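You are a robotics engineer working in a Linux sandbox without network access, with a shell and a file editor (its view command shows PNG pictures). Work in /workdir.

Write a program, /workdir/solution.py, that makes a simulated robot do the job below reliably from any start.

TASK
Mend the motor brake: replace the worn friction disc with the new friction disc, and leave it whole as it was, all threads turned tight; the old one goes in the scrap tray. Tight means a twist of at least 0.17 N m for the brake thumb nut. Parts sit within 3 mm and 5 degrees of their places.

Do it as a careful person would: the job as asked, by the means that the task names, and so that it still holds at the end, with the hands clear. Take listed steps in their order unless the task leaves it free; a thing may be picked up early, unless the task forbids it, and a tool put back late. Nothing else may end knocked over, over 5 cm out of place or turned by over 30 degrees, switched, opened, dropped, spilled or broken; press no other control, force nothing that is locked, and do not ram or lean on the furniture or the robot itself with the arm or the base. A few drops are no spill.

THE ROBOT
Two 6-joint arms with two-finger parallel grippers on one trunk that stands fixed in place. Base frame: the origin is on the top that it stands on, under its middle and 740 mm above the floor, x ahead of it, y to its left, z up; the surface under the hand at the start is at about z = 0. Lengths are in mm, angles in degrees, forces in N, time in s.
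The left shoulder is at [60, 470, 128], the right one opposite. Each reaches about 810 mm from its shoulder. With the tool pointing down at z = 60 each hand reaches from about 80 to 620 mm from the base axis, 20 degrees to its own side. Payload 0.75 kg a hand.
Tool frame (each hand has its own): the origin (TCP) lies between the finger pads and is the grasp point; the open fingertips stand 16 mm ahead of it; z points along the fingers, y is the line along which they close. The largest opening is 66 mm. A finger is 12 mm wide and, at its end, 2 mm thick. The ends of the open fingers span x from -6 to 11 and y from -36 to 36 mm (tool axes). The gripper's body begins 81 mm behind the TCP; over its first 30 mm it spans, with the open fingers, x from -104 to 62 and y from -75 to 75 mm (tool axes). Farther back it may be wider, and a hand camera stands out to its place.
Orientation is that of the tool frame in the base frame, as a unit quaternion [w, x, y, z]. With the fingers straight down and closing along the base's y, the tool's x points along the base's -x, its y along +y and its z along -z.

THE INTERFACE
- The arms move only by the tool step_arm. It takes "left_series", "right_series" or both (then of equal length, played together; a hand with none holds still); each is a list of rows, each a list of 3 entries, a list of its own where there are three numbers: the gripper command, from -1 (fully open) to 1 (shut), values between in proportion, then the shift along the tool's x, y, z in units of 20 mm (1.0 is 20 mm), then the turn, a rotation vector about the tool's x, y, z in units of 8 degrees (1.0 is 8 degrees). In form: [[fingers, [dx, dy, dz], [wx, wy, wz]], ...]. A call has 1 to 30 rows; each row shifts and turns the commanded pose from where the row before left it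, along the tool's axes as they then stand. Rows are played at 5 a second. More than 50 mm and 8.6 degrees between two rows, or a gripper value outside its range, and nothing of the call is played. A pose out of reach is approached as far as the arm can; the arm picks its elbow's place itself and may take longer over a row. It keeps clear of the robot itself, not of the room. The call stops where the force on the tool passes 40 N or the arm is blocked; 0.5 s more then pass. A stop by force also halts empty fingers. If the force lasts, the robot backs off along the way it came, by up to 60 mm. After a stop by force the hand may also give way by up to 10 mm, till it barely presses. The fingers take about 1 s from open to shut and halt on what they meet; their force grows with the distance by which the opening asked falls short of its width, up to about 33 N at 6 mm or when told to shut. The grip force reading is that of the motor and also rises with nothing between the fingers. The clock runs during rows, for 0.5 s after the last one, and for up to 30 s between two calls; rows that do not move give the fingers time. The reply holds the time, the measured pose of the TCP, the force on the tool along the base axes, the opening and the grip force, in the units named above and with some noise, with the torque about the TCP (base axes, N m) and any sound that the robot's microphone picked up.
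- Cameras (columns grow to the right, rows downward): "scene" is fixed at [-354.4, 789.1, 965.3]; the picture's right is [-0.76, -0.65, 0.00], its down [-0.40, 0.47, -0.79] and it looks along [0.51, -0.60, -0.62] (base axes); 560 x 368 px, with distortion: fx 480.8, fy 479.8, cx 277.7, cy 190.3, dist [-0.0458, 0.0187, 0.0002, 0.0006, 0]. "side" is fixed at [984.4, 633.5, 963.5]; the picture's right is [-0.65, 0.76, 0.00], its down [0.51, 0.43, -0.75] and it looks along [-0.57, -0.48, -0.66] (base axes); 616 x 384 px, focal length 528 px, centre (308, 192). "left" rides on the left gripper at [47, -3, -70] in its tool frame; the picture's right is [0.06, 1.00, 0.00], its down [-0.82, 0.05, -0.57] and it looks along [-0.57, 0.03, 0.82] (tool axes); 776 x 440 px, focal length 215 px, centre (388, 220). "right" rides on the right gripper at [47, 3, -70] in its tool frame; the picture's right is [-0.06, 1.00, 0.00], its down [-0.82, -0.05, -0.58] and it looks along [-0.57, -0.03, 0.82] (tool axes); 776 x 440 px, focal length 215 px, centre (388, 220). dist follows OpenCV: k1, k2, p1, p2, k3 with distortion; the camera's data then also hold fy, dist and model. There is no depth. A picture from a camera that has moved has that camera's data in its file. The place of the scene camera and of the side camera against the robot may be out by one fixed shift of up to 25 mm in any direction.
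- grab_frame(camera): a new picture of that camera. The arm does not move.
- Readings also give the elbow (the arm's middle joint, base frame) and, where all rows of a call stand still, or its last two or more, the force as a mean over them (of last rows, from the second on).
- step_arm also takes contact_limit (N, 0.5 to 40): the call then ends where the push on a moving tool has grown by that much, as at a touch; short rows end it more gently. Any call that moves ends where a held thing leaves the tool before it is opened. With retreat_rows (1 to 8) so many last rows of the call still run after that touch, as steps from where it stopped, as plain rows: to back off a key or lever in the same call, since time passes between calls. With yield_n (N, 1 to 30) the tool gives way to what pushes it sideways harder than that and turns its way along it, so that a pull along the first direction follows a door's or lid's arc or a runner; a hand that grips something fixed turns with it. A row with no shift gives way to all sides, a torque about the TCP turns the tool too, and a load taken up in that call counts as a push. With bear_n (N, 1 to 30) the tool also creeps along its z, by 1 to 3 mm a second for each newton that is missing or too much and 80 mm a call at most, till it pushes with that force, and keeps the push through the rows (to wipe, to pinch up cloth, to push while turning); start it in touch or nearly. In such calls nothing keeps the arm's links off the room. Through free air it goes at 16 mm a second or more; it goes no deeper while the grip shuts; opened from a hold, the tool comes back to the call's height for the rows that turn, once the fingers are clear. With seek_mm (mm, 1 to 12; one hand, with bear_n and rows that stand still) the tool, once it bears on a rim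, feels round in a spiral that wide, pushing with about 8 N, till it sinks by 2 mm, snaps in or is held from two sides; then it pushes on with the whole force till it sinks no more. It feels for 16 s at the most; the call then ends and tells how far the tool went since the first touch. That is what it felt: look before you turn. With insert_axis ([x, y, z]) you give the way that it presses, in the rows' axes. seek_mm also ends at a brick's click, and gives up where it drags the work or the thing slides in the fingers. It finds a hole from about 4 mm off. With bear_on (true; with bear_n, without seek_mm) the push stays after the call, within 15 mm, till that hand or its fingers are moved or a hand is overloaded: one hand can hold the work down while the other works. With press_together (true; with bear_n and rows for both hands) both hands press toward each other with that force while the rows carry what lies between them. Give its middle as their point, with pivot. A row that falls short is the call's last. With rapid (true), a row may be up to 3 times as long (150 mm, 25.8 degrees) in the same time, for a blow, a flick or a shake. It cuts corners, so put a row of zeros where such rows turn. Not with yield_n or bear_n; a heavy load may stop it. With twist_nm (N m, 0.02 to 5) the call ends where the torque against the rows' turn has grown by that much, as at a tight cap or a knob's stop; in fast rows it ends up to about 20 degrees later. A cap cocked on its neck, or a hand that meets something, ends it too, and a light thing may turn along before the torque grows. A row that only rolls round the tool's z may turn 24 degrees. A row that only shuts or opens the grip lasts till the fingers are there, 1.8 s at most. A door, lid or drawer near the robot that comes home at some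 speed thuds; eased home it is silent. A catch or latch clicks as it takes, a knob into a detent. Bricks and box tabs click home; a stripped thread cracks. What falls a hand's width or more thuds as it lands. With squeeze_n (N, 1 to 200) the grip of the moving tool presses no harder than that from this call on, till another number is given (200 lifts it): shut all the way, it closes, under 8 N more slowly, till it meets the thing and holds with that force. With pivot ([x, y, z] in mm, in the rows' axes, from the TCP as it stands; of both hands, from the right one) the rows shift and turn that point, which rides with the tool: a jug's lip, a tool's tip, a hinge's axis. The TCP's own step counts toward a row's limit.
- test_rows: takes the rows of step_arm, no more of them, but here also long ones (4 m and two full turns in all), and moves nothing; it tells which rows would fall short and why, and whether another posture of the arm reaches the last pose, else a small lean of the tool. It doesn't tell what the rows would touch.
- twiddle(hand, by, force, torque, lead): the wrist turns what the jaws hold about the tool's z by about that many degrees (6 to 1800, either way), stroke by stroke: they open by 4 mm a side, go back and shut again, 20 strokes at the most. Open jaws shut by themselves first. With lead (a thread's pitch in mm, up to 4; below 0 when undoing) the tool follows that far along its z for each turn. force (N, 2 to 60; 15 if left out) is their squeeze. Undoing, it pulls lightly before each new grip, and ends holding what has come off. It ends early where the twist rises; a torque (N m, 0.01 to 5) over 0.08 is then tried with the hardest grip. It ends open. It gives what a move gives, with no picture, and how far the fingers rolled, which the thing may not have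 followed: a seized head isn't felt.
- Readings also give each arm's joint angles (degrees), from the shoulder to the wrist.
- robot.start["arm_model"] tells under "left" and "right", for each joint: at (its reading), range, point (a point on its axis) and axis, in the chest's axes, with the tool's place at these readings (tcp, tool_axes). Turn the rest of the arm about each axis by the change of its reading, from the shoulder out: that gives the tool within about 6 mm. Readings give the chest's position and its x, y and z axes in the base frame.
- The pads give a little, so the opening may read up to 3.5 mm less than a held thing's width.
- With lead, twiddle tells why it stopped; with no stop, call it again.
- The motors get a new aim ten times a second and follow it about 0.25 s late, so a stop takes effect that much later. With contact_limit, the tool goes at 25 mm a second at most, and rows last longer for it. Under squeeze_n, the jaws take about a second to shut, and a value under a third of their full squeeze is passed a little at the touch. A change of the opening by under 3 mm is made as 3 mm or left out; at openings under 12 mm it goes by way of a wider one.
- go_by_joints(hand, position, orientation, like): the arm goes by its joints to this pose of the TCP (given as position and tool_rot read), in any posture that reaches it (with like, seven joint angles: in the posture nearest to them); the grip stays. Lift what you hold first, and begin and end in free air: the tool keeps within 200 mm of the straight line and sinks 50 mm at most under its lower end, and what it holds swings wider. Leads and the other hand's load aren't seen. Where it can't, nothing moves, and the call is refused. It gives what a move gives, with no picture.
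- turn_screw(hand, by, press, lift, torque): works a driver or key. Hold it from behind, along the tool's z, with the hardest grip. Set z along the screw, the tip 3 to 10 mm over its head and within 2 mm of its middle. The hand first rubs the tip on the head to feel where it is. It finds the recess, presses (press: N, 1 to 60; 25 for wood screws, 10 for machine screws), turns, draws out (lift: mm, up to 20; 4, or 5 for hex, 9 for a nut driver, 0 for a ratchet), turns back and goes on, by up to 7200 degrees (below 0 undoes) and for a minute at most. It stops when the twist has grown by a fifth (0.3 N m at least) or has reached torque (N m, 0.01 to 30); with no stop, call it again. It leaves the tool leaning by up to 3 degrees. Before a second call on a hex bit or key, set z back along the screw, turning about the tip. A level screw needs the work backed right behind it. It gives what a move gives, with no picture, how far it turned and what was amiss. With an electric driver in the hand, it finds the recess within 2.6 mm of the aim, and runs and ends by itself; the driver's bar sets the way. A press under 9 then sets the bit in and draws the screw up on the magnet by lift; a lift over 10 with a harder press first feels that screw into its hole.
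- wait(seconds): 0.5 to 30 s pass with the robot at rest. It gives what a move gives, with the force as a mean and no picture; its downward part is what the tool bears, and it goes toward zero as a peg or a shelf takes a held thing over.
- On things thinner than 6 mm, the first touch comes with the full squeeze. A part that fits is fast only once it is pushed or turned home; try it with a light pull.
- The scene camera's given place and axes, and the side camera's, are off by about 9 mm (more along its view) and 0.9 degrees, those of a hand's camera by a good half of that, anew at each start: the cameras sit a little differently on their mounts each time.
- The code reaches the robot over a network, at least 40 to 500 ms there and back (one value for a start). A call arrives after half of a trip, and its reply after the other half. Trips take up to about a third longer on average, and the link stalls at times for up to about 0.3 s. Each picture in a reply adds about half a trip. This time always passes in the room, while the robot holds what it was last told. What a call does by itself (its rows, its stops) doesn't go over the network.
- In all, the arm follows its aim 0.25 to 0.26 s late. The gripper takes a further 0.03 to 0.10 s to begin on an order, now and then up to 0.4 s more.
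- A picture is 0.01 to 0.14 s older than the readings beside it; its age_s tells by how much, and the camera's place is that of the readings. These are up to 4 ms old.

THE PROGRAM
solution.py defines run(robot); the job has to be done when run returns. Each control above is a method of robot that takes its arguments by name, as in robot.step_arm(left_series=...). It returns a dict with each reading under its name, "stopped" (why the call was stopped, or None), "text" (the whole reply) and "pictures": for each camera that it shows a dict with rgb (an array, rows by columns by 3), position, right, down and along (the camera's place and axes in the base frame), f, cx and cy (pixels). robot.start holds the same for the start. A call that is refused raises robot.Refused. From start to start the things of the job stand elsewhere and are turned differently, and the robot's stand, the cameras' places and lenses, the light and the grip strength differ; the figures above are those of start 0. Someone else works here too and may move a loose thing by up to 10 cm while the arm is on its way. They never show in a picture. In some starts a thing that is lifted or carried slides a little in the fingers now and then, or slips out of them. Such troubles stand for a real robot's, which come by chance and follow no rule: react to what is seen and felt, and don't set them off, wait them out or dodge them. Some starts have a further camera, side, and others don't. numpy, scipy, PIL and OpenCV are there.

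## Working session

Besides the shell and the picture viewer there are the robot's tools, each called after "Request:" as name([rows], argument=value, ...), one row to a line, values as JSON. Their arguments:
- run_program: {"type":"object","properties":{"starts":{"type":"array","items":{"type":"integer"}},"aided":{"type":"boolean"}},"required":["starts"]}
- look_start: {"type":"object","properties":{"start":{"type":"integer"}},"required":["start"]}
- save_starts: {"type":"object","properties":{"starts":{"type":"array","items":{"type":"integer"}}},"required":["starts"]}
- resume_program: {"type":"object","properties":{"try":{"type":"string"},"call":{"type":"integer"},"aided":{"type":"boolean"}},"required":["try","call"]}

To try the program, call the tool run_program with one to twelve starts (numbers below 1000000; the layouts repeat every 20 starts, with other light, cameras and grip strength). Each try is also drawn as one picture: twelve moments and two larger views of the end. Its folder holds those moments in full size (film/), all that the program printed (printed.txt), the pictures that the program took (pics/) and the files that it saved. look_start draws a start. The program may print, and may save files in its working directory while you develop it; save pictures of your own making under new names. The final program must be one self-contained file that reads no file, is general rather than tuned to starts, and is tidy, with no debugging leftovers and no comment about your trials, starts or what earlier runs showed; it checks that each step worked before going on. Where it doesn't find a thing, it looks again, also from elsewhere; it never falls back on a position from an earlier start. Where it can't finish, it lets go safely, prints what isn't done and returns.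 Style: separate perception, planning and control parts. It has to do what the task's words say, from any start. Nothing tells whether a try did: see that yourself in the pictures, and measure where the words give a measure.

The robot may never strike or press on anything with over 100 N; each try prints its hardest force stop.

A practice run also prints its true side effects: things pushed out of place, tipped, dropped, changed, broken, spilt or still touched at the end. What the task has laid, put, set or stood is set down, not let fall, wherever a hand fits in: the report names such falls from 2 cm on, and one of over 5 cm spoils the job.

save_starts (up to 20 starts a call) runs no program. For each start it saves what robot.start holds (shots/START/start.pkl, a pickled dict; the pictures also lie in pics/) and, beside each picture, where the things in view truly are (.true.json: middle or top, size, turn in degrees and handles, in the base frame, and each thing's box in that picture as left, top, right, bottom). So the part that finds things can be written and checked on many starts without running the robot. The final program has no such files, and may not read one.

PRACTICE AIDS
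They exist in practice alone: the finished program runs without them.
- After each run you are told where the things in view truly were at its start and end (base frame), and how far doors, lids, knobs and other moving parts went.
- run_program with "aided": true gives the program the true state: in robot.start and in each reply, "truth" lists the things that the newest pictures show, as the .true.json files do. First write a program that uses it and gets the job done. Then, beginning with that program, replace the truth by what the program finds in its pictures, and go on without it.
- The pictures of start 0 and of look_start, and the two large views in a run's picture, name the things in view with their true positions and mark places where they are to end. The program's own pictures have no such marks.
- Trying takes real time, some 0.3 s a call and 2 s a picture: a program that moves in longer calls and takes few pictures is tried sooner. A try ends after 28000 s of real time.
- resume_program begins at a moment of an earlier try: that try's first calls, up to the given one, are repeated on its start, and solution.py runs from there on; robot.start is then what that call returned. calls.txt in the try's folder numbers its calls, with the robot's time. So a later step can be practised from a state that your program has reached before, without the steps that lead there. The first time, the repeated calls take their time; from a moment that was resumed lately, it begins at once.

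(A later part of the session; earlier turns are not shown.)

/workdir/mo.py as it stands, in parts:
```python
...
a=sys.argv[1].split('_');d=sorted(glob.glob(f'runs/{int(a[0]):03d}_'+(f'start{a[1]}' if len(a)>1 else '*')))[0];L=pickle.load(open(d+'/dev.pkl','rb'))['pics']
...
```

```bash
cd /workdir; cat src/c_scene.py src/d_plan.py
```

```text
class Scene:
    """What is known of the brake, the loose parts, the tray and the free table."""

    def __init__(self):
        self.alignment = Alignment()
        self.fan = Part("fan", FAN, upright(z=122), 26, 18, 0, "white", (24, 3), (SHAFT_TOP,))
        self.nuts = [Part(f"{side} thumb nut", NUT, upright(y=y, z=102), 24, 8.5, 0, "yellow", (7.5, 14), (STUD_TOP,))
                     for side, y in (("left", STUD_Y), ("right", -STUD_Y))]
        self.magnet = Part("magnet", MAGNET, upright(z=76), 58, 14, 180, "yellow", (26.5, 26), (SHAFT_TOP, STUD_TOP), 4.5)
        self.armature = Part("armature", ARMATURE, upright(z=67), 58, 5.5, 180, "grey", (21, 8), (STUD_TOP, SLEEVE_TOP), 1.5)
        self.worn = Part("worn disc", DISC, upright(z=58), 52, 5.5, 60, "dark", (21, 9))
        self.new = Part("new disc", DISC, upright(z=58), 52, 5.5, 60, "yellow", (21, 9), (SHAFT_TOP, HUB_TOP), place="lost")
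        self.parts = [self.fan, *self.nuts, self.magnet, self.armature, self.worn, self.new]
        self.tray = None
        self.table = {}   # for each hand, the cells of the map that it last saw bare
        self.tall = np.zeros(MAP_SHAPE, bool)   # cells behind things that may stand in the way of the hand's body

    @property
    def brake(self):
        return self.alignment.brake

    @property
    def clear(self):
        """The height at which things pass over the brake."""
        return SHAFT_TOP + 16 + 12 * (self.fan.place == "brake")

    def brake_solids(self, with_parts=True, but=None):
        return BRAKE + [solid.moved(raised(part.seat, part.lift), with_parts)
                        for part in self.parts if part.place == "brake" and part is not but for solid in part.solids]

    def pose_of(self, part):
        return raised(self.brake @ part.seat, part.lift) if part.place == "brake" else part.pose

    def find_brake(self, arm, picture):
        """Look for the brake all over the picture."""
        middle = middle_of_patch(picture.map_of("green", arm.camera, 30) & (abs(MAP_Y) < 300), 120)
        if middle is None:
            return False
        known = self.alignment.covariance[14, 14] < 100
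        expected = inv(arm.camera) @ upright(*middle, 0, self.alignment.state[14])
        fit = picture.search(self.brake_solids(), expected, spread(15, 15, 15, 3, 3, 5), picture.around(expected, 64),
                             span(8, 4) if known else np.arange(-90, 90, 10))[0]
        note('brake',arm.hand,middle,fit.quality);show(self.brake_solids(),fit.pose,picture)#DEV
        if fit.quality < .6:
            return False
        if not known:
            pose = arm.camera @ fit.pose
            self.alignment.state[12:] = *pose[:2, 3], yaw_of(pose)
        self.alignment.update(arm, fit)
        return True

    def see_brake(self, arm, picture):
        """Set an arm's alignment right by a picture of the brake."""
        self.alignment.loosen(arm.hand, .04 + min(.3, arm.travelled / 1500))
        arm.travelled = 0.
        solids, expected, doubt = self.brake_solids(not arm.held), self.alignment.expect(arm), self.alignment.doubt(arm)
        fit = picture.fit(solids, expected, doubt)
        if fit.quality < .7:
            fit = max(fit, *picture.search(solids, expected, doubt, picture.around(expected, 24)), key=lambda f: f.quality)
        before=arm.tool;show(solids,fit.pose,picture)#DEV
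        if fit.quality > .55:
            self.alignment.update(arm, fit)
        note('look',arm.hand,fit.quality,gap(before,arm.tool),'off',self.alignment.offsets(arm.hand),self.alignment.state[12:])#DEV
        return fit.quality > .55

    def see_held(self, arm, picture):
        """Measure how the part sits in the fingers, and blank it in the picture."""
        solids, expected = arm.held.solids, inv(arm.mount) @ arm.hold
        fit = picture.fit(solids, expected, spread(2, 2, 3, 1.5, 1.5, 3), (9, 7, 5, 4, 3, 2, 2))
        if fit.quality < .65:
            starts = [expected @ twist(np.array([0, 0, drop, 0, 0, 0.])) for drop in (-6, -3, 3)]
            starts += [inv(arm.mount) @ frame(PINCH) @ twist(np.array([x, 0, 0, 0, swing, 0.])) @ frame(-PINCH) @ arm.hold
                       for x, swing in ((0, -12), (0, 12), (-4, 0), (4, 0))]
            others = [picture.fit(solids, start, spread(2, 2, 3, 4, 4, 4), (9, 7, 5, 4, 3, 2, 2)) for start in starts]
            fit = max(fit, *(other for other in others if other.quality > fit.quality + .1), fit, key=lambda f: f.quality)
        note('held',arm.held.name,fit.quality,gap(arm.hold,arm.mount@fit.pose));show(solids,fit.pose,picture)#DEV
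        if fit.quality > .5:
            arm.hold = arm.mount @ fit.pose
        picture.blank_solids(solids, inv(arm.mount) @ arm.hold)

    def match(self, arm, picture, part, pose, shifts, yaws):
        """The pose of a part that lies level at one of these shifts and turns from a pose, or None."""
        fits = picture.search(part.solids, inv(arm.camera) @ pose, spread(6, 6, 4, .6, .6, 8), shifts, yaws)
        for fit in fits:
            share = picture.share_of(part.colour, apply(fit.pose, part.ring))
            note('match',part.name,fit.quality,share,gap(pose,arm.camera@fit.pose));show(part.solids,fit.pose,picture)#DEV
            if fit.quality > .6 and share > .5:
                return levelled(arm.camera @ fit.pose)
        return None

    def see_part(self, arm, picture, part, reach):
        """Find a part near to where it is thought to lie."""
        yaws = span(30, 10) if part.period and reach > 10 else (0,)
        pose = self.match(arm, picture, part, part.pose, picture.around(inv(arm.camera) @ part.pose, reach), yaws)
        if pose is not None:
            part.pose = pose
        return pose is not None

    def find_part(self, arm, picture, part):
        """Look for a part all over the table."""
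        others = [(self.brake, 70)] + [(other.pose, other.radius) for other in self.parts
                                       if other.place in ("table", "tray") and other is not part]
        floor = 6. if part is self.new else 0.
        cells = picture.map_of(part.colour, arm.camera, floor + part.tint[1]).astype(np.float32)
        ring = cv2.circle(np.zeros((21, 21), np.float32), (10, 10), round(part.tint[0] / CELL), 1.)
        likely = cv2.filter2D(cells, -1, ring / ring.sum(), borderType=cv2.BORDER_CONSTANT).ravel() > .4
        for pose, radius in others:
            likely &= norm(CELLS - pose[:2, 3], axis=1) > radius
        count, patches, sizes, middles = cv2.connectedComponentsWithStats(likely.reshape(MAP_SHAPE).astype(np.uint8))
        for index in 1 + np.argsort(abs(np.log(sizes[1:, 4] * CELL ** 2 / (3 * part.tint[0] ** 2))))[:6]:
            places = CELLS[patches.ravel() == index]
            middle = places.mean(0)
            pose = self.match(arm, picture, part, upright(*middle, floor), places - middle, np.arange(0, part.period or 1, 12))
            if pose is not None:
                part.place, part.pose = "table", pose
                return True
        return False

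    def see_on_brake(self, arm, picture, part, heights):
        """Fit a part at these heights over its seat; return the best height, or None."""
        brake, best = self.alignment.expect(arm), (.55, None)
        others = self.brake_solids(False, part)
        for height in heights:
            pose = raised(part.seat, height)
            rows = picture.edges(part.solids + [solid.moved(inv(pose), False) for solid in others], brake @ pose)
            fit = picture.fit(rows, brake @ pose, spread(.5, .5, 2, .7, .7, 2))
            if fit.quality > best[0] and picture.share_of(part.colour, apply(fit.pose, part.ring)) > .3:
                best = fit.quality, (inv(brake) @ fit.pose)[2, 3] - part.seat[2, 3]
            note('on brake',part.name,height,fit.quality,picture.share_of(part.colour, apply(fit.pose, part.ring)),gap(part.seat,inv(brake)@fit.pose))#DEV
        return best[1]

    def find_tray(self, arm, picture):
        middle = middle_of_patch(picture.map_of("red", arm.camera, 25), 150)
        if middle is None:
            return False
        expected = inv(arm.camera) @ upright(*middle)
        fit = picture.search(TRAY, expected, spread(8, 8, 5, 1, 1, 6), picture.around(expected, 50), np.arange(-90, 90, 10))[0]
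        note('tray',middle,fit.quality,(arm.camera@fit.pose)[:3,3],yaw_of(arm.camera@fit.pose));show(TRAY,fit.pose,picture)#DEV
        if fit.quality > .5:
            self.tray = upright(*(arm.camera @ fit.pose)[:2, 3], TRAY_FLOOR)
        return fit.quality > .5

    def see_table(self, arm, picture):
        self.table[arm.hand] = picture.map_of("table", arm.camera, 0)
        neutral = cv2.medianBlur(picture.map_of("grey", arm.camera, 0).astype(np.uint8), 3)
        _, patches, sizes, _ = cv2.connectedComponentsWithStats(neutral * (norm(CELLS - self.brake[:2, 3], axis=1) > 120).reshape(MAP_SHAPE))
        self.tall |= (patches > 0) & (sizes[patches, 2:4].max(-1) * CELL > 170)


# ---------------------------------------------------------------------------
# Planning
# ---------------------------------------------------------------------------

DOWN = np.diag([-1., 1., -1.])
WRIST, ARM_REACH = 200., 580.    # wrist behind the TCP; farthest useful wrist from the shoulder
TILTS = (0, 7, 14, 20, 26, 32)
VIEWS = ((225, 320, 300), (250, 170, 300), (170, 280, 290), (310, 300, 300))   # of the left hand; the first is its rest


def hand_pose(position, heading, tilt=0.):
    """Fingers down, camera behind them as seen along `heading`, wrist leaning back by `tilt`."""
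    return upright(*position, heading) @ twist(np.array([0, 0, 0, 0, -tilt, 0.])) @ frame((0, 0, 0), DOWN)


def view_pose(arm, number=0):
    return hand_pose(np.multiply(VIEWS[number], (1, arm.side, 1)), 0)


def heading_of(tool):
    return yaw_of(tool @ upright(yaw=90)) - 90


def outward(arm, pose):
    """The heading from an arm's shoulder to a place."""
    return bearing(pose[:2, 3] - arm.chain.shoulder[:2])


def overlook(scene, arm, short):
    """A pose well above the brake and short of it, from which the camera shows it whole."""
    shoulder, heading = arm.chain.shoulder[:2], outward(arm, scene.brake)
    reach = min(norm(scene.brake[:2, 3] - shoulder), 510) - short
    return hand_pose(apply(upright(*shoulder, 0, heading), np.array([reach, 0, 225])), heading)


def nearest_turn(wanted, base, period):
    """The angle nearest to `wanted` among `base` and its repeats; `wanted` itself with no period."""
    return wanted + wrap(base - wanted, period) if period else wanted


def heading_at(scene, arm, pose):
    """Over the brake the fingers close across the line of the studs; elsewhere the hand points outward."""
    if norm(pose[:2, 3] - scene.brake[:2, 3]) < 60:
        return nearest_turn(outward(arm, pose), yaw_of(scene.brake) + 90, 180)
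    return outward(arm, pose)


def grasp_at(scene, arm, part, pose, tilt):
    """The tool's pose in the frame of a part that it is to grip at `pose`."""
    heading = nearest_turn(heading_at(scene, arm, pose) - yaw_of(pose), 90, part.period)
    return hand_pose((0, 0, part.pinch), heading, tilt) @ frame(-PINCH * (part.solids is not NUT, 1, 1))


def stretch(scene, arm, part, places, headings, tilt):
    """Distance from the shoulder to the wrist while a part is carried over these places."""
    headings, tilt, wrist = np.radians(headings), np.radians(tilt), WRIST + PINCH[2]
    level = places - wrist * np.sin(tilt) * np.stack([np.cos(headings), np.sin(headings)], -1) - arm.chain.shoulder[:2]
    return np.hypot(norm(level, axis=-1), SHAFT_TOP + 16 + part.pinch + wrist * np.cos(tilt) - arm.chain.shoulder[2])


def carriers(scene, arms, part, poses):
    """The arms that can hold a part over all these places, each with the least tilt, the easiest first."""
    options = []
    for arm in arms:
        for tilt in TILTS:
            needs = [stretch(scene, arm, part, pose[:2, 3], heading_at(scene, arm, pose), tilt) for pose in poses]
            if max(needs) < ARM_REACH:
                options.append((tilt + max(needs) / 100, arm, tilt))
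                break
    if not options:
        raise Trouble(f"no arm reaches the {part.name} and its place")
    return [option[1:] for option in sorted(options, key=lambda option: option[0])]


def distances(cells):
    """For each cell of a map, the distance to the nearest one that is not set."""
    return cv2.distanceTransform(cells.astype(np.uint8), cv2.DIST_L2, 5) * CELL


def parking(scene, arm, part, tilt):
    """A bare spot of the table where a part can lie with room for the hand, or None."""
    bare = np.pad(cv2.medianBlur(scene.table[arm.hand].astype(np.uint8), 3), 1)
    room = np.minimum(distances(bare)[1:-1, 1:-1] - max(part.radius + 4, 34), distances(~scene.tall) - 72).ravel()
    keep_off = [(scene.brake[:2, 3], 170), ((0, 0), 185), (arm.chain.shoulder[:2], 195)]
    keep_off += [(other.pose[:2, 3], other.radius + max(part.radius + 15, 55))
                 for other in scene.parts if other.place == "table"]
    for middle, radius in keep_off:
        room = np.minimum(room, norm(CELLS - middle, axis=1) - radius)
    headings = bearing((CELLS - arm.chain.shoulder[:2]).T)
    room = np.minimum(room, ARM_REACH - stretch(scene, arm, part, CELLS, headings, tilt))
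    cost = np.where(room > 4, norm(CELLS - scene.brake[:2, 3], axis=1) / 10 + CELLS[:, 0] / 20 - 2 * np.minimum(room, 18), np.inf)
    return upright(*CELLS[cost.argmin()]) if cost.min() < np.inf else None


def carried_to(scene, arm, pose):
    """The tool's pose that brings the held part to a place, turned as suits the hand and the part."""
    part, turn = arm.held, heading_of(inv(arm.hold))
    period = part.period if norm(pose[:2, 3] - scene.brake[:2, 3]) < 60 else 0
    yaw = nearest_turn(heading_at(scene, arm, pose) - turn, yaw_of(pose), period)
    return upright(*pose[:3, 3], yaw) @ inv(arm.hold)
```

```bash
cd /workdir; cat src/e_ctl.py src/z_dev.py
```

```text
# ---------------------------------------------------------------------------
# Control
# ---------------------------------------------------------------------------

STILL = np.zeros(6)


class Arm:
    """One arm with its gripper and camera.

    A soft joint sags under load and stops short of its aim by a friction
    angle.  Every move leads each joint by both, and by what is still missing.
    """

    STIFFNESS = np.array([5., 2.4, 4.5, .6, 1.5, .2])   # N m for each degree
    SHOULDER_PLAY = .45   # smaller turns are left to the other joints, since the shoulder sticks most

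    def __init__(self, robot, hand, alignment):
        self.robot, self.hand, self.alignment = robot, hand, alignment
        self.side = 1 if hand == "left" else -1
        self.chain = Chain(robot.start, hand)
        self.held = self.hold = None   # the part in the fingers, and its pose in the tool frame
        self.take(robot.start)
        self.command, self.aim, self.missing = self.reading, self.joints, np.zeros(6)
        self.fingers, self.travelled = -1., 0.
        self.mount = self.given_mount = inv(self.reading) @ camera_pose(robot.start["pictures"][hand])
        self.gains = np.ones(3)

    def take(self, reply):
        def read(key):
            return np.array(reply[f"{self.hand}_{key}"], float)

        self.reading = frame(read("position"), Rotation.from_quat(np.roll(read("tool_rot"), -1)).as_matrix())
        self.force, self.torque, self.width = read("ft_force"), read("ft_torque"), float(read("width"))
        self.stopped, self.text = reply["stopped"], reply["text"]
        joints = read("joint angles")[Chain.MOVING]
        pose, jacobian = self.chain.forward(joints)
        self.joints = joints + np.linalg.solve(jacobian.T @ jacobian + 3 * np.eye(6), jacobian.T @ gap(pose, self.reading))

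    @property
    def tool(self):
        return self.chain.pose(self.joints + self.alignment.offsets(self.hand))

    @property
    def camera(self):
        return self.tool @ self.mount

    def calibrate(self, shot):
        """Take the camera's place from a picture of the open fingers, and its colour cast from the table."""
        mount, quality = find_mount(Picture(shot), self.given_mount)
        note('mount',self.hand,quality)#DEV
        if quality > .75:
            self.mount, self.gains = mount, self.develop(shot, mount, np.ones(3)).white_balance()
        return quality > .75

    def shoot(self):
        shot = self.robot.grab_frame(camera=self.hand)["pictures"][self.hand]
        pose, jacobian = self.chain.forward(self.joints)
        error = gap(pose, camera_pose(shot) @ inv(self.given_mount)) * (1, 1, 1, 0, 0, 0)
        self.joints = self.joints + np.linalg.solve(jacobian.T @ jacobian + 3 * np.eye(6), jacobian.T @ error)
        return shot

    def develop(self, shot, mount, gains):
        picture = Picture(shot, gains)
        picture.blank_fingers(mount, self.width)
        return picture

    def picture(self, shot=None):
        return self.develop(shot or self.shoot(), self.mount, self.gains)

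    def leads(self, joints, push=0.):
        """Leads of the joints that bear the load and push down with a force, and their friction angles."""
        levers = np.degrees(self.chain.forward(joints)[1][2]) / 1000
        load = (self.held.weight if self.held else 0) - push
        sag = np.array([0, .35 + 3.5 * levers[1], -.42, 0, 0, 0]) + load * levers / self.STIFFNESS
        return sag + self.missing, np.array([.13, .25 - 1.7 * levers[1], .4, .18, .2, .15])

    def sync(self):
        """Give the robot an absolute aim in free air, so that its commanded pose is known."""
        self.missing = np.zeros(6)
        aim = self.joints + self.leads(self.joints)[0]
        pose = self.chain.pose(aim)
        self.take(self.robot.go_by_joints(
            hand=self.hand, position=pose[:3, 3].tolist(), like=np.insert(self.joints, 2, 0).tolist(),
            orientation=np.roll(Rotation.from_matrix(pose[:3, :3]).as_quat(), 1).tolist()))
        self.command, self.aim = pose, aim

    def play(self, steps, **options):
        """Play rows of (fingers, step in the tool frame)."""
        for first in range(0, len(steps), 30):
            batch = steps[first:first + 30]
            rows = [[fingers, (step[:3] / 20).tolist(), (step[3:] / 8).tolist()] for fingers, step in batch]
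            self.take(self.robot.step_arm(**{self.hand + "_series": rows}, **options))
            for self.fingers, step in batch:
                self.command = self.command @ twist(step)
            if self.stopped:
                self.command = self.chain.pose(self.joints + self.leads(self.joints)[0])
                break
        self.aim = self.chain.inverse(self.command, self.joints)
        if self.held and self.width < self.held.width - 9:
            raise Dropped(f"the {self.held.name} has left the fingers")

    def follow(self, aims):
        steps, last = [], self.command
        for pose in map(self.chain.pose, aims):
            step = untwist(inv(last) @ pose)
            count = int(max(norm(step[:3]) / 48, norm(step[3:]) / 8.4)) + 1
            stations = [between(last, pose, share) for share in np.arange(count + 1) / count]
            steps += [(self.fingers, untwist(inv(a) @ b).round(6)) for a, b in zip(stations, stations[1:])]
            last = pose
        self.play(steps)

    def route(self, goals, step):
        """Joint angles along straight lines through the goals, each with the ways in which the joints last moved."""
        offsets = self.alignment.offsets(self.hand)
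        start, joints, anchor, way, route = self.tool, self.joints, self.joints, np.zeros(6), []
        for goal in goals:
            error = gap(start, goal)
            count = int(max(norm(error[:3]) / step, norm(error[3:]) / 6)) + 1
            for share in np.arange(1, count + 1) / count:
                pose = between(start, goal, share)
                exact = self.chain.inverse(pose, joints + offsets) - offsets
                turn = exact[1] - joints[1]
                if abs(turn) < self.SHOULDER_PLAY and turn * way[1] <= 0:
                    exact = self.chain.inverse(pose, joints + offsets, shoulder=False) - offsets
                joints = exact
                if norm(gap(self.chain.pose(joints + offsets), pose)) > 3 or joints[2] < 12:
                    raise Trouble(f"the {self.hand} arm cannot reach {goal[:3, 3].round()}")
                moves = abs(joints - anchor) > .04
                way, anchor = np.where(moves, np.sign(joints - anchor), way), np.where(moves, joints, anchor)
                route.append((joints, way))
            start = goal
        return route

    def go(self, *goals, step=25., free=True):
        """Move the tool in straight lines; `free` says that it will touch nothing."""
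        route = self.route(goals, step)
        error = gap(self.tool, goals[-1])
        self.travelled += norm(error[:3]) + 3 * norm(error[3:])
        self.missing = self.missing * np.exp(-norm(error[:3]) / 40)
        aims = []
        for joints, way in route:
            lead, friction = self.leads(joints)
            aims.append(joints + lead + way * friction)
        self.follow(aims + aims[-1:] * 2 + ([joints + lead] if free else []))
        if free and self.stopped:
            raise Trouble(f"the {self.hand} arm was stopped: {self.stopped}")
        if free:
            self.missing = np.clip(self.missing + .7 * (joints - self.joints) * abs(way), -1.2, 1.2)

    def settle(self, goal, slack=.6, step=8.):
        """Go to a pose and correct what is left over."""
        for _ in range(5):
            self.go(goal, step=step)
            error = gap(self.tool, goal)
            note('settle',error)#DEV
            if norm(error[:2]) < slack and abs(error[2]) < 1 + slack and abs(error[3:]).max() < 1:
                break

    def press(self, force, sway=0., turn=0.):
        """Push straight down (or pull up), sinking by a few mm for each N in free air.

        With `sway` and `turn` the tool circles and twists meanwhile.
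        """
        lead, friction = self.leads(self.joints, force)
        aim = self.joints + lead + np.sign(force) * friction * (0, 1, 0, 0, 0, 0)
        aims = list(np.linspace(self.aim, aim, 2 + int(abs(aim - self.aim)[1] / .5))[1:])
        rates = inv(self.chain.forward(self.joints)[1])
        for phase in np.arange(1, 17) * np.pi / 4 if sway else ():
            circling = np.array([sway * np.cos(phase), sway * np.sin(phase), 0, 0, 0, turn * np.sin(phase / 2)])
            aims.append(aim + rates @ circling)
        self.follow(aims + [aim] * 3)

    def ease(self):
        """Stop pushing, and stay."""
        aim = self.joints + self.leads(self.joints)[0]
        self.follow(np.linspace(self.aim, aim, 2 + int(abs(aim - self.aim)[1]))[1:])

    def open(self, opening):
        self.held = None
        self.play([(1 - 2 * opening / OPEN, STILL)] * 2)

    def shut(self, squeeze=200):
        self.play([(1., STILL)] * 2, squeeze_n=squeeze)

    def roll(self, angle, fingers, rate=23., **options):
        """Set the fingers, then turn the tool about its own axis."""
        count = int(abs(angle) / rate) + 1
        turn = np.array([0, 0, 0, 0, 0, angle / count])
        self.play([(fingers, STILL)] + [(fingers, turn)] * count + [(fingers, STILL)] * 2, **options)


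# ---- development hooks
import pickle,os,traceback,copy,base64,time
np.set_printoptions(precision=2,suppress=True,linewidth=220)
DEV=dict(n=0,calls=0,t=0,truth=None,pics=[],mov=[],job=None,last=None,marks={})
NOTES=open('notes.txt','w')
def note(*a):
    print('%d|%.0f'%(DEV['calls'],DEV['t']),*[('%.2f'%x if isinstance(x,(float,np.floating)) else x) for x in a],file=NOTES,flush=True)
def show(solids,pose,picture):
    if picture.idx<0:return
    rows=picture.edges(solids,pose);u,_=picture.trace(rows,pose);DEV['pics'][picture.idx]['fits'].append((u[picture.clear(u)].astype(np.float32),pose))
def mark(tag):
    note('MARK',tag,'cpu %.0f'%time.process_time())
    j=DEV['job'];s=j.scene
    DEV['marks'][DEV['calls']]=(tag,copy.deepcopy(dict(state=s.alignment.state,cov=s.alignment.covariance,tray=s.tray,table=s.table,arms=[{k:v for k,v in a.__dict__.items() if k not in('robot','alignment','chain','held')} for a in j.arms],held=[a.held and a.held.name for a in j.arms],parts=[(p.place,p.pose,p.lift) for p in s.parts])))
def restore(j,st):
    s=j.scene;s.alignment.state,s.alignment.covariance,s.tray,s.table=st['state'],st['cov'],st['tray'],st['table']
    for a,d,h in zip(j.arms,st['arms'],st['held']):a.__dict__.update(d);a.held=next((p for p in s.parts if p.name==h),None)
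    for p,(pl,po,li) in zip(s.parts,st['parts']):p.place,p.pose,p.lift=pl,po,li
class Spy:
    def __init__(s,r):s.r=r;s.start=r.start;s.Refused=r.Refused
    def __getattr__(s,n):
        def f(**k):
            o=getattr(s.r,n)(**k);DEV['calls']+=1;DEV['t']=o.get('time_s',DEV['t']);DEV['truth']=o.get('truth',DEV['truth'])
            if n=='grab_frame':
                p=o['pictures'][k['camera']];DEV['pics'].append(dict(call=DEV['calls'],hand=k['camera'],png=cv2.imencode('.png',p['rgb'])[1],fits=[],truth=o.get('truth')))
            else:
                if o['stopped']:note('STOPPED',o['stopped'])
                for l in o['text'].split('\n'):
                    if any(w in l.lower() for w in('sound','heard','click','thud','crack')):note('TEXT',l)
            return o
        return f
_pinit=Picture.__init__
def _pi(s,*a,**k):_pinit(s,*a,**k);s.idx=len(DEV['pics'])-1
Picture.__init__=_pi
_apic=Arm.picture
def _ap(s,*a):
    p=_apic(s,*a);DEV['pics'][-1].update(tool=s.tool,mount=s.mount,width=s.width,gains=s.gains,joints=s.joints,brake=s.alignment.brake,held=s.held and s.held.name,hold=s.hold);note('pic',p.idx,s.hand,s.tool[:3,3]);return p
Arm.picture=_ap
_jinit=Job.__init__
def _ji(s,r):_jinit(s,r);DEV['job']=s
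Job.__init__=_ji
MAIN=run
def run(robot):
    try:MAIN(Spy(robot))
    except Exception:
        note(traceback.format_exc());print(traceback.format_exc()[-600:])
    finally:
        pickle.dump(dict(pics=DEV['pics'],marks=DEV['marks'],model=robot.start.get('arm_model'),chest=robot.start.get('chest position')),open('dev.pkl','wb'))
```

```bash
cd /workdir; cat src/f_job.py
```

```text
# ---------------------------------------------------------------------------
# The job
# ---------------------------------------------------------------------------

STROKE = 104.      # of the wrist on a thumb nut; a longer one would bring a finger to the shaft
THREAD = 5.5       # length of thread that holds a nut, at 1 mm a turn
TIGHT, TWIST_AIM = .17, .25   # the twist asked for on a nut, and the one aimed at


class Job:
    def __init__(self, robot):
        self.scene = Scene()
        self.arms = [Arm(robot, hand, self.scene.alignment) for hand in ("left", "right")]
        self.start_shots = robot.start["pictures"]

    # Getting about and looking

    def travel(self, arm, goal, height=0.):
        """Pass over everything to a place above a tool pose, and sink to `height` over it."""
        tool = arm.tool
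        lowest = self.scene.clear + (tool[2, 3] - (tool @ arm.hold)[2, 3] if arm.held else 16)
        ways = [raised(goal, height)]
        if norm(gap(tool, goal)[:2]) > 12 or norm(gap(tool, goal)[3:]) > 20:
            ways = [raised(pose, lowest - pose[2, 3]) for pose in (tool, ways[0]) if pose[2, 3] < lowest - 3] + ways
        arm.go(*ways, step=22 if arm.held else 32)

    def rest(self, arm):
        if norm(gap(arm.tool, view_pose(arm))) > 40:
            self.travel(arm, view_pose(arm))

    def make_way(self, arm):
        for other in self.arms:
            if other is not arm:
                self.rest(other)

    def look_about(self, arms, finds):
        """Take pictures from one viewpoint after another till `finds(arm, picture)` succeeds."""
        for number in range(len(VIEWS)):
            for arm in arms:
                self.make_way(arm)
                if norm(gap(arm.tool, view_pose(arm, number))) > 30:
                    self.travel(arm, view_pose(arm, number))
                if finds(arm, arm.picture()):
                    return True
        return False

    def look(self, arm):
        """Measure the hand against the brake, and the held part against the hand."""
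        for retry in (False, True):
            if retry:
                arm.go(raised(arm.tool, 10), step=6, free=False)
            picture = arm.picture()
            if arm.held:
                self.scene.see_held(arm, picture)
            if self.scene.see_brake(arm, picture):
                return picture
        raise Trouble("the brake was not recognised")

    def survey(self):
        for arm in self.arms:
            arm.sync()
            calibrated = arm.calibrate(self.start_shots[arm.hand])
            self.rest(arm)
            if not calibrated and not self.look_about([arm], lambda arm, _: arm.calibrate(arm.shoot())):
                raise Trouble(f"the {arm.hand} camera does not show its fingers clearly")
        if not self.look_about(self.arms, self.scene.find_brake):
            raise Trouble("the brake was not found")
        for arm in self.arms:
            self.make_way(arm)
            for distance in (60, 110, 20):
                self.travel(arm, overlook(self.scene, arm, distance))
                picture = arm.picture()
                if self.scene.find_brake(arm, picture):
                    self.scene.see_table(arm, picture)
                    break
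            else:
                raise Trouble(f"the {arm.hand} camera does not show the brake")
        self.locate(self.scene.new)
        self.locate_tray()

    def locate(self, part):
        """Find a part whose place is not known."""
        scene = self.scene
        arms = sorted(self.arms, key=lambda arm: 0 if part.pose is None else -arm.side * part.pose[1, 3])
        if part.pose is not None and norm(part.pose[:2, 3] - scene.brake[:2, 3]) < 70:
            arm, tilt = carriers(scene, self.arms, part, [scene.brake @ part.seat])[0]
            self.make_way(arm)
            seat = scene.brake @ part.seat
            self.travel(arm, seat @ grasp_at(scene, arm, part, seat, tilt), scene.clear + 6 - seat[2, 3] - part.pinch)
            lift = scene.see_on_brake(arm, self.look(arm), part, np.arange(0, SHAFT_TOP + 2 - seat[2, 3], 4))
            if lift is not None:
                part.place, part.lift = "brake", lift * (lift > 2)
                return
        if not self.look_about(arms, lambda arm, picture: scene.find_part(arm, picture, part)):
            raise Trouble(f"the {part.name} was not found")

    def locate_tray(self):
        if not self.look_about(self.arms[::-1], self.scene.find_tray):
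            raise Trouble("the scrap tray was not found")

    # Gripping and letting go

    def grip(self, arm, part):
        pose = self.scene.pose_of(part)
        arm.shut()
        note('grip',part.name,arm.width)#DEV
        if not -3.5 < arm.width - part.width < 1.5:
            arm.open(part.opening)
            raise Trouble(f"the fingers missed the {part.name}")
        arm.held, arm.hold, part.place = part, inv(arm.tool) @ pose, "hand"
        arm.hold[1, 3] = 0

    def release(self, arm, place, height):
        """Let go, and lift the fingers by `height`."""
        part = arm.held
        arm.ease()
        part.place, part.pose = place, levelled(arm.tool @ arm.hold)
        arm.open(part.width + 6 if place == "tray" else part.opening)
        arm.go(raised(arm.tool, height), step=10, free=False)
        arm.open(OPEN)

    def reach_onto_brake(self, arm, part, tilt):
        """Bring the open fingers to just over a part on the brake; return the grasp."""
        scene = self.scene
        self.make_way(arm)
        pose = scene.pose_of(part)
        grasp = grasp_at(scene, arm, part, pose, tilt)
        for height in (scene.clear + 4 - pose[2, 3] - part.pinch, part.height - part.pinch + 16):
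            self.travel(arm, scene.pose_of(part) @ grasp, height)
            self.look(arm)
        arm.open(part.opening)
        return grasp

    def draw_off(self, arm):
        """Slide the held part up and off the brake."""
        scene, part = self.scene, arm.held
        for force in (7, 12, 17, 22, 27, 31) if part is scene.fan else ():
            arm.press(-force)
            note('pull',force,self.lift(arm),arm.force)#DEV
            if self.lift(arm) > 5:
                break
        top = (STUD_TOP + 18 if part in scene.nuts else scene.clear) - part.seat[2, 3]
        for _ in range(3):
            arm.go(carried_to(scene, arm, raised(scene.brake @ part.seat, top)), step=6, free=False)
            note('lifted',self.lift(arm)-top,arm.force)#DEV
            if self.lift(arm) > top - 10:
                self.look(arm)
                return
            arm.press(-6, sway=2, turn=3)
        self.release(arm, "brake", 20)
        raise Trouble(f"the {part.name} does not come off")

    def lift(self, arm):
        """Height of the held part over its seat."""
        return (arm.tool @ arm.hold)[2, 3] - arm.held.seat[2, 3]

    def take_off(self, arm, part, tilt):
        grasp = self.reach_onto_brake(arm, part, tilt)
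        arm.settle(self.scene.pose_of(part) @ grasp)
        self.grip(arm, part)
        self.draw_off(arm)

    def pick_up(self, arm, part, tilt):
        scene = self.scene
        self.make_way(arm)
        for height, reach in ((75, 30), (part.height - part.pinch + 16, 5)):
            self.travel(arm, part.pose @ grasp_at(scene, arm, part, part.pose, tilt), height)
            if not scene.see_part(arm, arm.picture(), part, reach):
                part.place = "lost"
                raise Trouble(f"the {part.name} is not where it was")
        arm.open(part.opening)
        arm.settle(part.pose @ grasp_at(scene, arm, part, part.pose, tilt), slack=1.)
        self.grip(arm, part)
        arm.go(raised(arm.tool, 25), step=8)

    def set_down(self, arm, spot, place):
        """Lower the held part till it lies on a spot, and let go."""
        part = arm.held
        goal = carried_to(self.scene, arm, spot)
        self.travel(arm, goal, 25)
        arm.go(raised(goal, 4), step=7, free=False)
        stalls = 0
        while stalls < 2 and arm.tool[2, 3] > goal[2, 3] - 15:
            height = arm.tool[2, 3] - goal[2, 3]
            arm.go(raised(goal, height - 5), step=2.6, free=False)
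            note('put',gap(goal,arm.tool),arm.force)#DEV
            if arm.tool[2, 3] - goal[2, 3] > height - 1.5:
                stalls += 1 + (height < 2.5 and arm.force[2] > 8)
        if arm.tool[2, 3] > goal[2, 3] + 8:
            self.scene.table[arm.hand] &= (norm(CELLS - spot[:2, 3], axis=1) > 30).reshape(MAP_SHAPE)
            raise Trouble(f"something lies where the {part.name} was to go")
        self.release(arm, place, part.height + 22)
        part.pose[2, 3] = spot[2, 3]
        if not self.scene.see_part(arm, arm.picture(), part, 8):
            part.place = "lost"
            raise Trouble(f"the {part.name} does not lie where it was put")

    # Thumb nuts

    def stroke(self, arm, nut, way, squeeze):
        """Turn a nut once, open the fingers and turn back; return the twist at the end of the turn."""
        arm.roll(way * STROKE, 1., squeeze_n=squeeze)
        twist_read, width = way * arm.torque[2], arm.width
        note('stroke',twist_read,width,gap(self.scene.pose_of(nut),arm.tool@frame((0,0,12+nut.pinch)))[:3],arm.force)#DEV
        arm.roll(-way * STROKE, 1 - 2 * (nut.width + 10) / OPEN)
        if abs(width - nut.width + 1) > 2.5:
            raise Trouble(f"the fingers missed the {nut.name}")
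        nut.lift = float(np.clip(nut.lift - way * STROKE / 360, 0, THREAD))
        return twist_read

    def wind_up(self, arm, nut, grasp, way):
        """Set the open fingers round a nut, turned back by half a stroke."""
        arm.settle(self.scene.pose_of(nut) @ grasp @ upright(yaw=-way * STROKE / 2))

    def unscrew(self, arm, nut):
        grasp = self.reach_onto_brake(arm, nut, 0)
        for rounds in (5, 1, 1, 2):
            for _ in range(rounds):
                self.wind_up(arm, nut, grasp, -1)
                for _ in range(4):
                    self.stroke(arm, nut, -1, 200)
            arm.settle(self.scene.pose_of(nut) @ grasp)
            self.grip(arm, nut)
            before = self.lift(arm)
            arm.press(-6)
            note('free?',self.lift(arm)-before)#DEV
            if self.lift(arm) > before + 2.5:
                return self.draw_off(arm)
            arm.ease()
            arm.open(nut.opening)
            nut.place = "brake"
        raise Trouble(f"the {nut.name} does not come free")

    def twist_up(self, arm, nut, grasp, friction):
        """Turn a nut in small steps with the hardest grip; return the twist that it bore."""
        arm.settle(self.scene.pose_of(nut) @ grasp @ upright(yaw=-20), slack=.5)
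        arm.shut()
        twists = [0.]
        while len(twists) < 8 and np.mean(twists[-2:]) < TWIST_AIM and twists[-1] < TWIST_AIM + .07:
            arm.roll(6, 1.)
            twists.append(arm.torque[2] - friction)
        note('twists',np.array(twists),friction,arm.width)#DEV
        arm.ease()
        arm.open(nut.width + 10)
        return max(np.convolve(twists, [.5, .5]).max(), max(twists) - .07)

    def tighten(self, nut):
        scene = self.scene
        arm = carriers(scene, self.arms, nut, [scene.pose_of(nut)])[0][0]
        grasp = self.reach_onto_brake(arm, nut, 0)
        running, borne = [], 0.
        for _ in range(11):
            if borne < .1:
                self.wind_up(arm, nut, grasp, 1)
                running += [self.stroke(arm, nut, 1, 10) for _ in range(4)]
            if nut.lift == 0:
                last, borne = borne, self.twist_up(arm, nut, grasp, np.clip(np.median(running), .04, .1))
                if borne >= TWIST_AIM or min(last, borne) >= TIGHT + .02:
                    break
        arm.go(raised(arm.tool, 22), step=10, free=False)
        arm.open(OPEN)
        lift = scene.see_on_brake(arm, self.look(arm), nut, (0, 3, 6))
        note('tight',borne,lift)#DEV
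        if borne < TIGHT or lift is None or lift > 2.5:
            raise Trouble(f"the {nut.name} is not tight on the magnet")

    # Putting a part on the brake

    def seat_goal(self, arm, lift):
        return carried_to(self.scene, arm, raised(self.scene.brake @ arm.held.seat, lift))

    def work_down(self, arm, lift, force=4):
        """Press the held part down to `lift`, wiggling it where it catches."""
        sway = 0.
        for _ in range(7):
            before = self.lift(arm)
            if before < lift:
                return True
            arm.press(force, sway, 1.5 * sway)
            note('press',sway,lift,gap(self.seat_goal(arm,0),arm.tool),arm.force)#DEV
            sway = 0. if self.lift(arm) < before - 1.5 else sway + 1.2
            if sway > 3:
                break
        return self.lift(arm) < lift

    def lead_past(self, arm, edge):
        """Bring the held part down past an edge that lies `edge` over its seat."""
        for _ in range(4):
            arm.go(self.seat_goal(arm, edge + 9), step=6, free=False)
            self.look(arm)
            for _ in range(4):
                arm.go(self.seat_goal(arm, edge + 3), step=4, free=self.lift(arm) > edge + 1)
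                error = gap(arm.tool, self.seat_goal(arm, edge + 3))
                note('align',edge,error,arm.force)#DEV
                if norm(error[:2]) < .5 and error[2] > -3 or self.lift(arm) < edge - 2:
                    break
            if self.work_down(arm, edge - 3):
                return
        raise Trouble(f"the {arm.held.name} does not go on")

    def put_on(self, arm):
        scene, part = self.scene, arm.held
        self.travel(arm, self.seat_goal(arm, 0), scene.clear - part.seat[2, 3])
        self.look(arm)
        for edge in part.edges:
            self.lead_past(arm, edge - part.seat[2, 3])
        lift = THREAD if part in scene.nuts else 0.
        if self.lift(arm) > lift + 7:
            arm.go(self.seat_goal(arm, lift + 3), step=4, free=False)
        if not self.work_down(arm, lift + 3, 5):
            raise Trouble(f"the {part.name} does not reach its seat")
        arm.press(6)
        note('seated',gap(self.seat_goal(arm,0),arm.tool),arm.force)#DEV
        if part is scene.fan:
            self.snap_home(arm)
        part.lift = lift
        self.release(arm, "brake", part.height - part.pinch + 18)
        seen = scene.see_on_brake(arm, self.look(arm), part, (lift, lift + 4, lift + 8))
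        note('check',part.name,seen)#DEV

    def snap_home(self, arm):
        """Press the fan on ever harder till it snaps; with no such sound, try it with a light pull."""
        for force in (10, 14, 18, 22, 25, 28, 31):
            arm.press(force)
            note('snap',force,gap(self.seat_goal(arm,0),arm.tool),arm.force)#DEV
            if "snap" in arm.text:
                return
            if arm.stopped:
                break
        arm.ease()
        before = self.lift(arm)
        arm.press(-4)
        note('fast?',self.lift(arm)-before)#DEV
        if self.lift(arm) > before + 2:
            raise Trouble("the fan does not snap on")

    # The steps

    def holder(self, part):
        return next(arm for arm in self.arms if arm.held is part)

    def set_aside(self, part):
        scene = self.scene
        if part.place == "lost":
            self.locate(part)
        if part.place == "brake":
            for arm, tilt in carriers(scene, self.arms, part, [scene.pose_of(part)]):
                tilt *= part not in scene.nuts
                self.rest(arm)
                scene.see_table(arm, arm.picture())
                if parking(scene, arm, part, tilt) is not None:
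                    break
            else:
                raise Trouble(f"there is no room to lay down the {part.name}")
            if part in scene.nuts:
                self.unscrew(arm, part)
            else:
                self.take_off(arm, part, tilt)
        if part.place == "hand":
            arm = self.holder(part)
            spot = parking(scene, arm, part, 180 - lean_of(arm.hold))
            if spot is None:
                raise Trouble(f"there is no room to lay down the {part.name}")
            self.set_down(arm, spot, "table")

    def fetch(self, part, target):
        """Have a part in a hand that can bring it to `target`."""
        if part.place == "lost":
            self.locate(part)
        if part.place != "hand":
            arm, tilt = carriers(self.scene, self.arms, part, [self.scene.pose_of(part), target])[0]
            (self.take_off if part.place == "brake" else self.pick_up)(arm, part, tilt)
        return self.holder(part)

    def scrap(self, part):
        scene = self.scene
        arm = self.fetch(part, scene.tray)
        for _ in range(3):
            expected = scene.tray
            self.travel(arm, carried_to(scene, arm, expected), 130)
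            picture = arm.picture()
            scene.see_held(arm, picture)
            if not scene.find_tray(arm, picture):
                raise Trouble("the scrap tray is not where it was")
            if norm(gap(expected, scene.tray)[:2]) < 20:
                break
        self.set_down(arm, scene.tray, "tray")

    def refit(self, part):
        self.put_on(self.fetch(part, self.scene.brake @ part.seat))

    def recover(self):
        """After a trouble: forget a part that has gone, and lift the hands into free air."""
        for arm in self.arms:
            if arm.held and arm.width < arm.held.width - 9:
                arm.held.place, arm.held.pose = "lost", levelled(arm.tool @ arm.hold)
                arm.open(arm.held.opening)
            tool = arm.tool
            height = self.scene.clear + (tool[2, 3] - (tool @ arm.hold)[2, 3] if arm.held else 16) - tool[2, 3]
            if height > 3:
                arm.go(raised(tool, height), step=8, free=False)
            if not arm.held:
                arm.open(OPEN)
            arm.sync()

    def attempt(self, step, part):
        for tries_left in range(5, -1, -1):
            try:
                step(part)
                mark(step.__name__+' '+part.name)#DEV
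                return
            except Trouble as trouble:
                print(f"{trouble}; trying again" if tries_left else trouble)
                note('TROUBLE',trouble);mark('trouble')#DEV
                if not tries_left:
                    raise
                self.recover()

    def steps(self):
        scene = self.scene
        covers = [scene.fan, *scene.nuts, scene.magnet, scene.armature]
        steps = [(self.set_aside, part) for part in covers] + [(self.scrap, scene.worn), (self.refit, scene.new)]
        for part in covers[::-1]:
            steps += [(self.refit, part)] + [(self.tighten, part)] * (part in scene.nuts)
        return steps

    def mend(self):
        self.survey()
        for step, part in self.steps():
            self.attempt(step, part)
        for arm in self.arms:
            self.rest(arm)


def run(robot):
    Job(robot).mend()
```

```bash
cd /workdir; cat mo.py; awk -F'|' '$1>=315 && $1<=340' runs/015_start26/notes.txt | cut -c1-170 | head -90
```

```text
import cv2,numpy as np,pickle,sys,glob
# usage: mo.py run[_start] idx,.. [k] [x,y,w,h flipped] [cols] [nofit]
a=sys.argv[1].split('_');d=sorted(glob.glob(f'runs/{int(a[0]):03d}_'+(f'start{a[1]}' if len(a)>1 else '*')))[0];L=pickle.load(open(d+'/dev.pkl','rb'))['pics']
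k=float(sys.argv[3]) if len(sys.argv)>3 else 1;x,y,w,h=eval(sys.argv[4]) if len(sys.argv)>4 else (0,0,776,440);cols=int(sys.argv[5]) if len(sys.argv)>5 else 2
o=[]
for i in eval('['+sys.argv[2]+']'):
    im=cv2.imdecode(L[i]['png'],1)[::-1,::-1,::-1][y:y+h,x:x+w];im=cv2.resize((255*(im/255.)**.8).astype(np.uint8),None,fx=k,fy=k,interpolation=cv2.INTER_CUBIC)
    for (u,_),c in zip(L[i]['fits'] if len(sys.argv)<7 else [],[(0,0,255),(255,0,255),(0,255,255),(255,255,0)]*9):
        for p in u:cv2.circle(im,tuple(np.round(((np.array([775-x,439-y])-p+.5)*k-.5)*16).astype(int)),14,c,-1,cv2.LINE_AA,4)
    cv2.putText(im,f'{i}',(4,16),0,.55,(0,255,255),1);o.append(im)
while len(o)%cols:o.append(o[0]*0)
cv2.imwrite('v/a.png',np.vstack([np.hstack(o[i:i+cols]) for i in range(0,len(o),cols)]))
315|603 align 10.00 [-0.06 -0.4   0.04  0.42  0.19 -0.12] [-0.8  0.6 -1.8]
316|605 press 0.00 7.00 [-0.   -0.01  8.33 -0.18 -0.07  0.07] [-1.5  1.9  6.5]
317|606 press 0.00 7.00 [ 0.03 -0.23  0.48  0.31  0.13 -0.  ] [-2.3  0.8  2.5]
318|608 seated [ 0.13 -0.33 -0.22  0.31  0.2   0.02] [-4.4  9.1 12.7]
323|613 pic 42 left [298.62 -53.83  99.24]
323|613 look left 0.77 [-0.03 -0.03 -0.02  0.02  0.02 -0.01] off [-0.52  0.22 -0.65  2.08 -0.46  1.09] [297.68 -54.15  -0.33]
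323|613 on brake new disc 0.00 0.95 0.83 [-0.04  0.16  0.16  0.23  0.02  0.28]
323|613 on brake new disc 4.00 0.96 0.83 [-0.04  0.22  0.24  0.31  0.01  0.16]
323|613 on brake new disc 8.00 0.29 0.54 [ 0.22  0.28  7.43 -0.36 -0.14 -0.61]
323|613 check new disc 0.24
323|613 MARK refit new disc cpu 12
325|618 pic 43 left [328.16 282.57  89.41]
325|618 match armature 0.53 1.00 [ 0.23  0.76 -4.08  0.09  0.22 -0.  ]
325|618 match armature 0.39 1.00 [-0.23  1.23 -0.36 -0.07 -0.05 26.18]
325|618 match armature 0.38 1.00 [ -0.23   1.04  -0.59   0.04  -0.1  -25.92]
325|618 match armature 0.31 1.00 [  1.38   7.65   0.01   0.02   0.01 -10.51]
325|618 TROUBLE the armature is not where it was
325|618 MARK trouble cpu 13
332|628 pic 44 left [225.06 320.58 300.1 ]
332|628 match armature 0.27 0.41 [-1.08 13.95 -2.31 -0.03  0.06 -4.95]
332|628 match armature 0.26 0.44 [  3.39  16.88  -6.71   0.09   0.17 174.82]
332|628 match armature 0.24 1.00 [ 13.9    2.83   1.82   0.07   0.01 126.14]
332|628 match armature 0.23 0.56 [  2.4  -24.22  -4.76  -0.16   0.03   2.73]
332|628 match armature 0.42 0.42 [ 28.84  18.14  -0.74   0.06  -0.03 105.89]
332|628 match armature 0.30 0.58 [ -3.25   8.1    0.31   0.06  -0.02 100.49]
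332|628 match armature 0.23 0.58 [ -3.02   7.89  -0.46  -0.07  -0.07 164.67]
332|628 match armature 0.18 0.67 [-12.43  -0.01  -0.41   0.13   0.04  54.12]
332|628 match armature 0.39 0.42 [-21.41   8.72   3.26  -0.07   0.02 118.78]
332|628 match armature 0.34 0.60 [ 21.25   7.38   0.04   0.07  -0.09 144.76]
332|628 match armature 0.33 0.60 [20.57  7.83  0.3   0.02 -0.03 85.86]
332|628 match armature 0.30 0.38 [-25.48  12.75  -1.73   0.16  -0.02  73.58]
332|628 match armature 0.42 0.46 [-20.79  -0.75  -0.47   0.18  -0.01  90.16]
332|628 match armature 0.37 0.29 [  7.69 -39.63  -0.62  -0.     0.01 113.7 ]
332|628 match armature 0.35 0.50 [  4.26 -25.2    0.1    0.16  -0.07  60.19]
332|628 match armature 0.35 0.54 [ 16.25 -25.02   0.09   0.07   0.01  -4.  ]
332|628 match armature 0.62 1.00 [-1.28 -0.74 -0.34  0.03  0.01 54.27]
334|633 pic 45 left [324.8  285.91  92.8 ]
334|633 match armature 0.50 1.00 [ 3.1  -3.18 -2.51  0.09  0.26  1.3 ]
334|633 match armature 0.37 1.00 [  2.89  -2.97   0.37   0.01  -0.07 -25.35]
334|633 match armature 0.30 1.00 [ 6.56  3.78 -1.44 -0.09 -0.08 12.19]
334|633 match armature 0.29 1.00 [ 1.   -7.98 -3.48  0.05  0.12  8.99]
334|633 TROUBLE the armature is not where it was
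334|633 MARK trouble cpu 15
```

```bash
cd /workdir; grep -n "MARK\|TROUBLE" runs/015_start21/notes.txt | cut -c1-120; grep -n "MARK\|TROUBLE" runs/015_start36/notes.txt | cut -c1-120
```

```text
34:37|73 MARK set_aside fan cpu 5
91:124|278 MARK set_aside left thumb nut cpu 6
154:217|494 MARK set_aside right thumb nut cpu 8
175:242|542 MARK set_aside magnet cpu 8
194:265|588 MARK set_aside armature cpu 9
217:291|639 MARK scrap worn disc cpu 11
247:319|692 MARK refit new disc cpu 12
279:348|747 MARK refit armature cpu 13
313:380|807 MARK refit magnet cpu 14
338:404|854 MARK refit right thumb nut cpu 15
389:491|1064 MARK tighten right thumb nut cpu 16
398:501|1087 TROUBLE the left thumb nut has left the fingers
399:501|1087 MARK trouble cpu 16
407:510|1101 TROUBLE the left thumb nut is not where it was
408:510|1101 MARK trouble cpu 17
416:519|1118 TROUBLE the left thumb nut is not where it was
417:519|1118 MARK trouble cpu 17
470:572|1228 MARK refit left thumb nut cpu 19
479:582|1250 TROUBLE the fingers missed the left thumb nut
480:582|1250 MARK trouble cpu 19
585:796|1740 TROUBLE the left thumb nut is not tight on the magnet
586:796|1740 MARK trouble cpu 21
706:1061|2318 TROUBLE the left thumb nut is not tight on the magnet
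707:1061|2318 MARK trouble cpu 23
816:1315|2878 TROUBLE the left thumb nut is not tight on the magnet
817:1315|2878 MARK trouble cpu 25
949:1592|3476 TROUBLE the left thumb nut is not tight on the magnet
950:1592|3476 MARK trouble cpu 27
1064:1851|4045 TROUBLE the left thumb nut is not tight on the magnet
1065:1851|4045 MARK trouble cpu 29
30:33|64 MARK set_aside fan cpu 5
86:119|264 MARK set_aside left thumb nut cpu 7
146:209|470 MARK set_aside right thumb nut cpu 8
169:236|521 MARK set_aside magnet cpu 9
187:258|564 MARK set_aside armature cpu 10
207:280|606 MARK scrap worn disc cpu 11
240:311|661 MARK refit new disc cpu 12
276:345|726 MARK refit armature cpu 15
311:378|788 MARK refit magnet cpu 16
319:383|801 TROUBLE the right thumb nut is not where it was
320:383|801 MARK trouble cpu 16
347:412|854 MARK refit right thumb nut cpu 17
399:500|1062 MARK tighten right thumb nut cpu 18
405:502|1068 TROUBLE the left thumb nut is not where it was
406:502|1068 MARK trouble cpu 18
434:532|1118 MARK refit left thumb nut cpu 19
493:626|1335 MARK tighten left thumb nut cpu 20
523:654|1387 MARK refit fan cpu 21
```

```bash
cd /workdir; awk -F'|' '$1>=255 && $1<=270' runs/015_start26/notes.txt | cut -c1-170 | grep "pic\|match" ; python3 mo.py 15_26 43,45 2 230,130,320,290 2; cp v/a.png v/b.png;  python3 mo.py 15_26 43,45 2 230,130,320,290 2 nofit; python3 -c "
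import cv2,numpy as np
cv2.imwrite('v/a.png',np.vstack([cv2.imread('v/a.png'),cv2.imread('v/b.png')]))"
```

```text
255|499 pic 27 left [225.17 320.02 299.21]
257|504 pic 28 left [299.9  -51.45 172.71]
259|506 pic 29 left [297.98 -52.82 102.9 ]
265|516 pic 30 left [297.06 -51.36 177.38]
```

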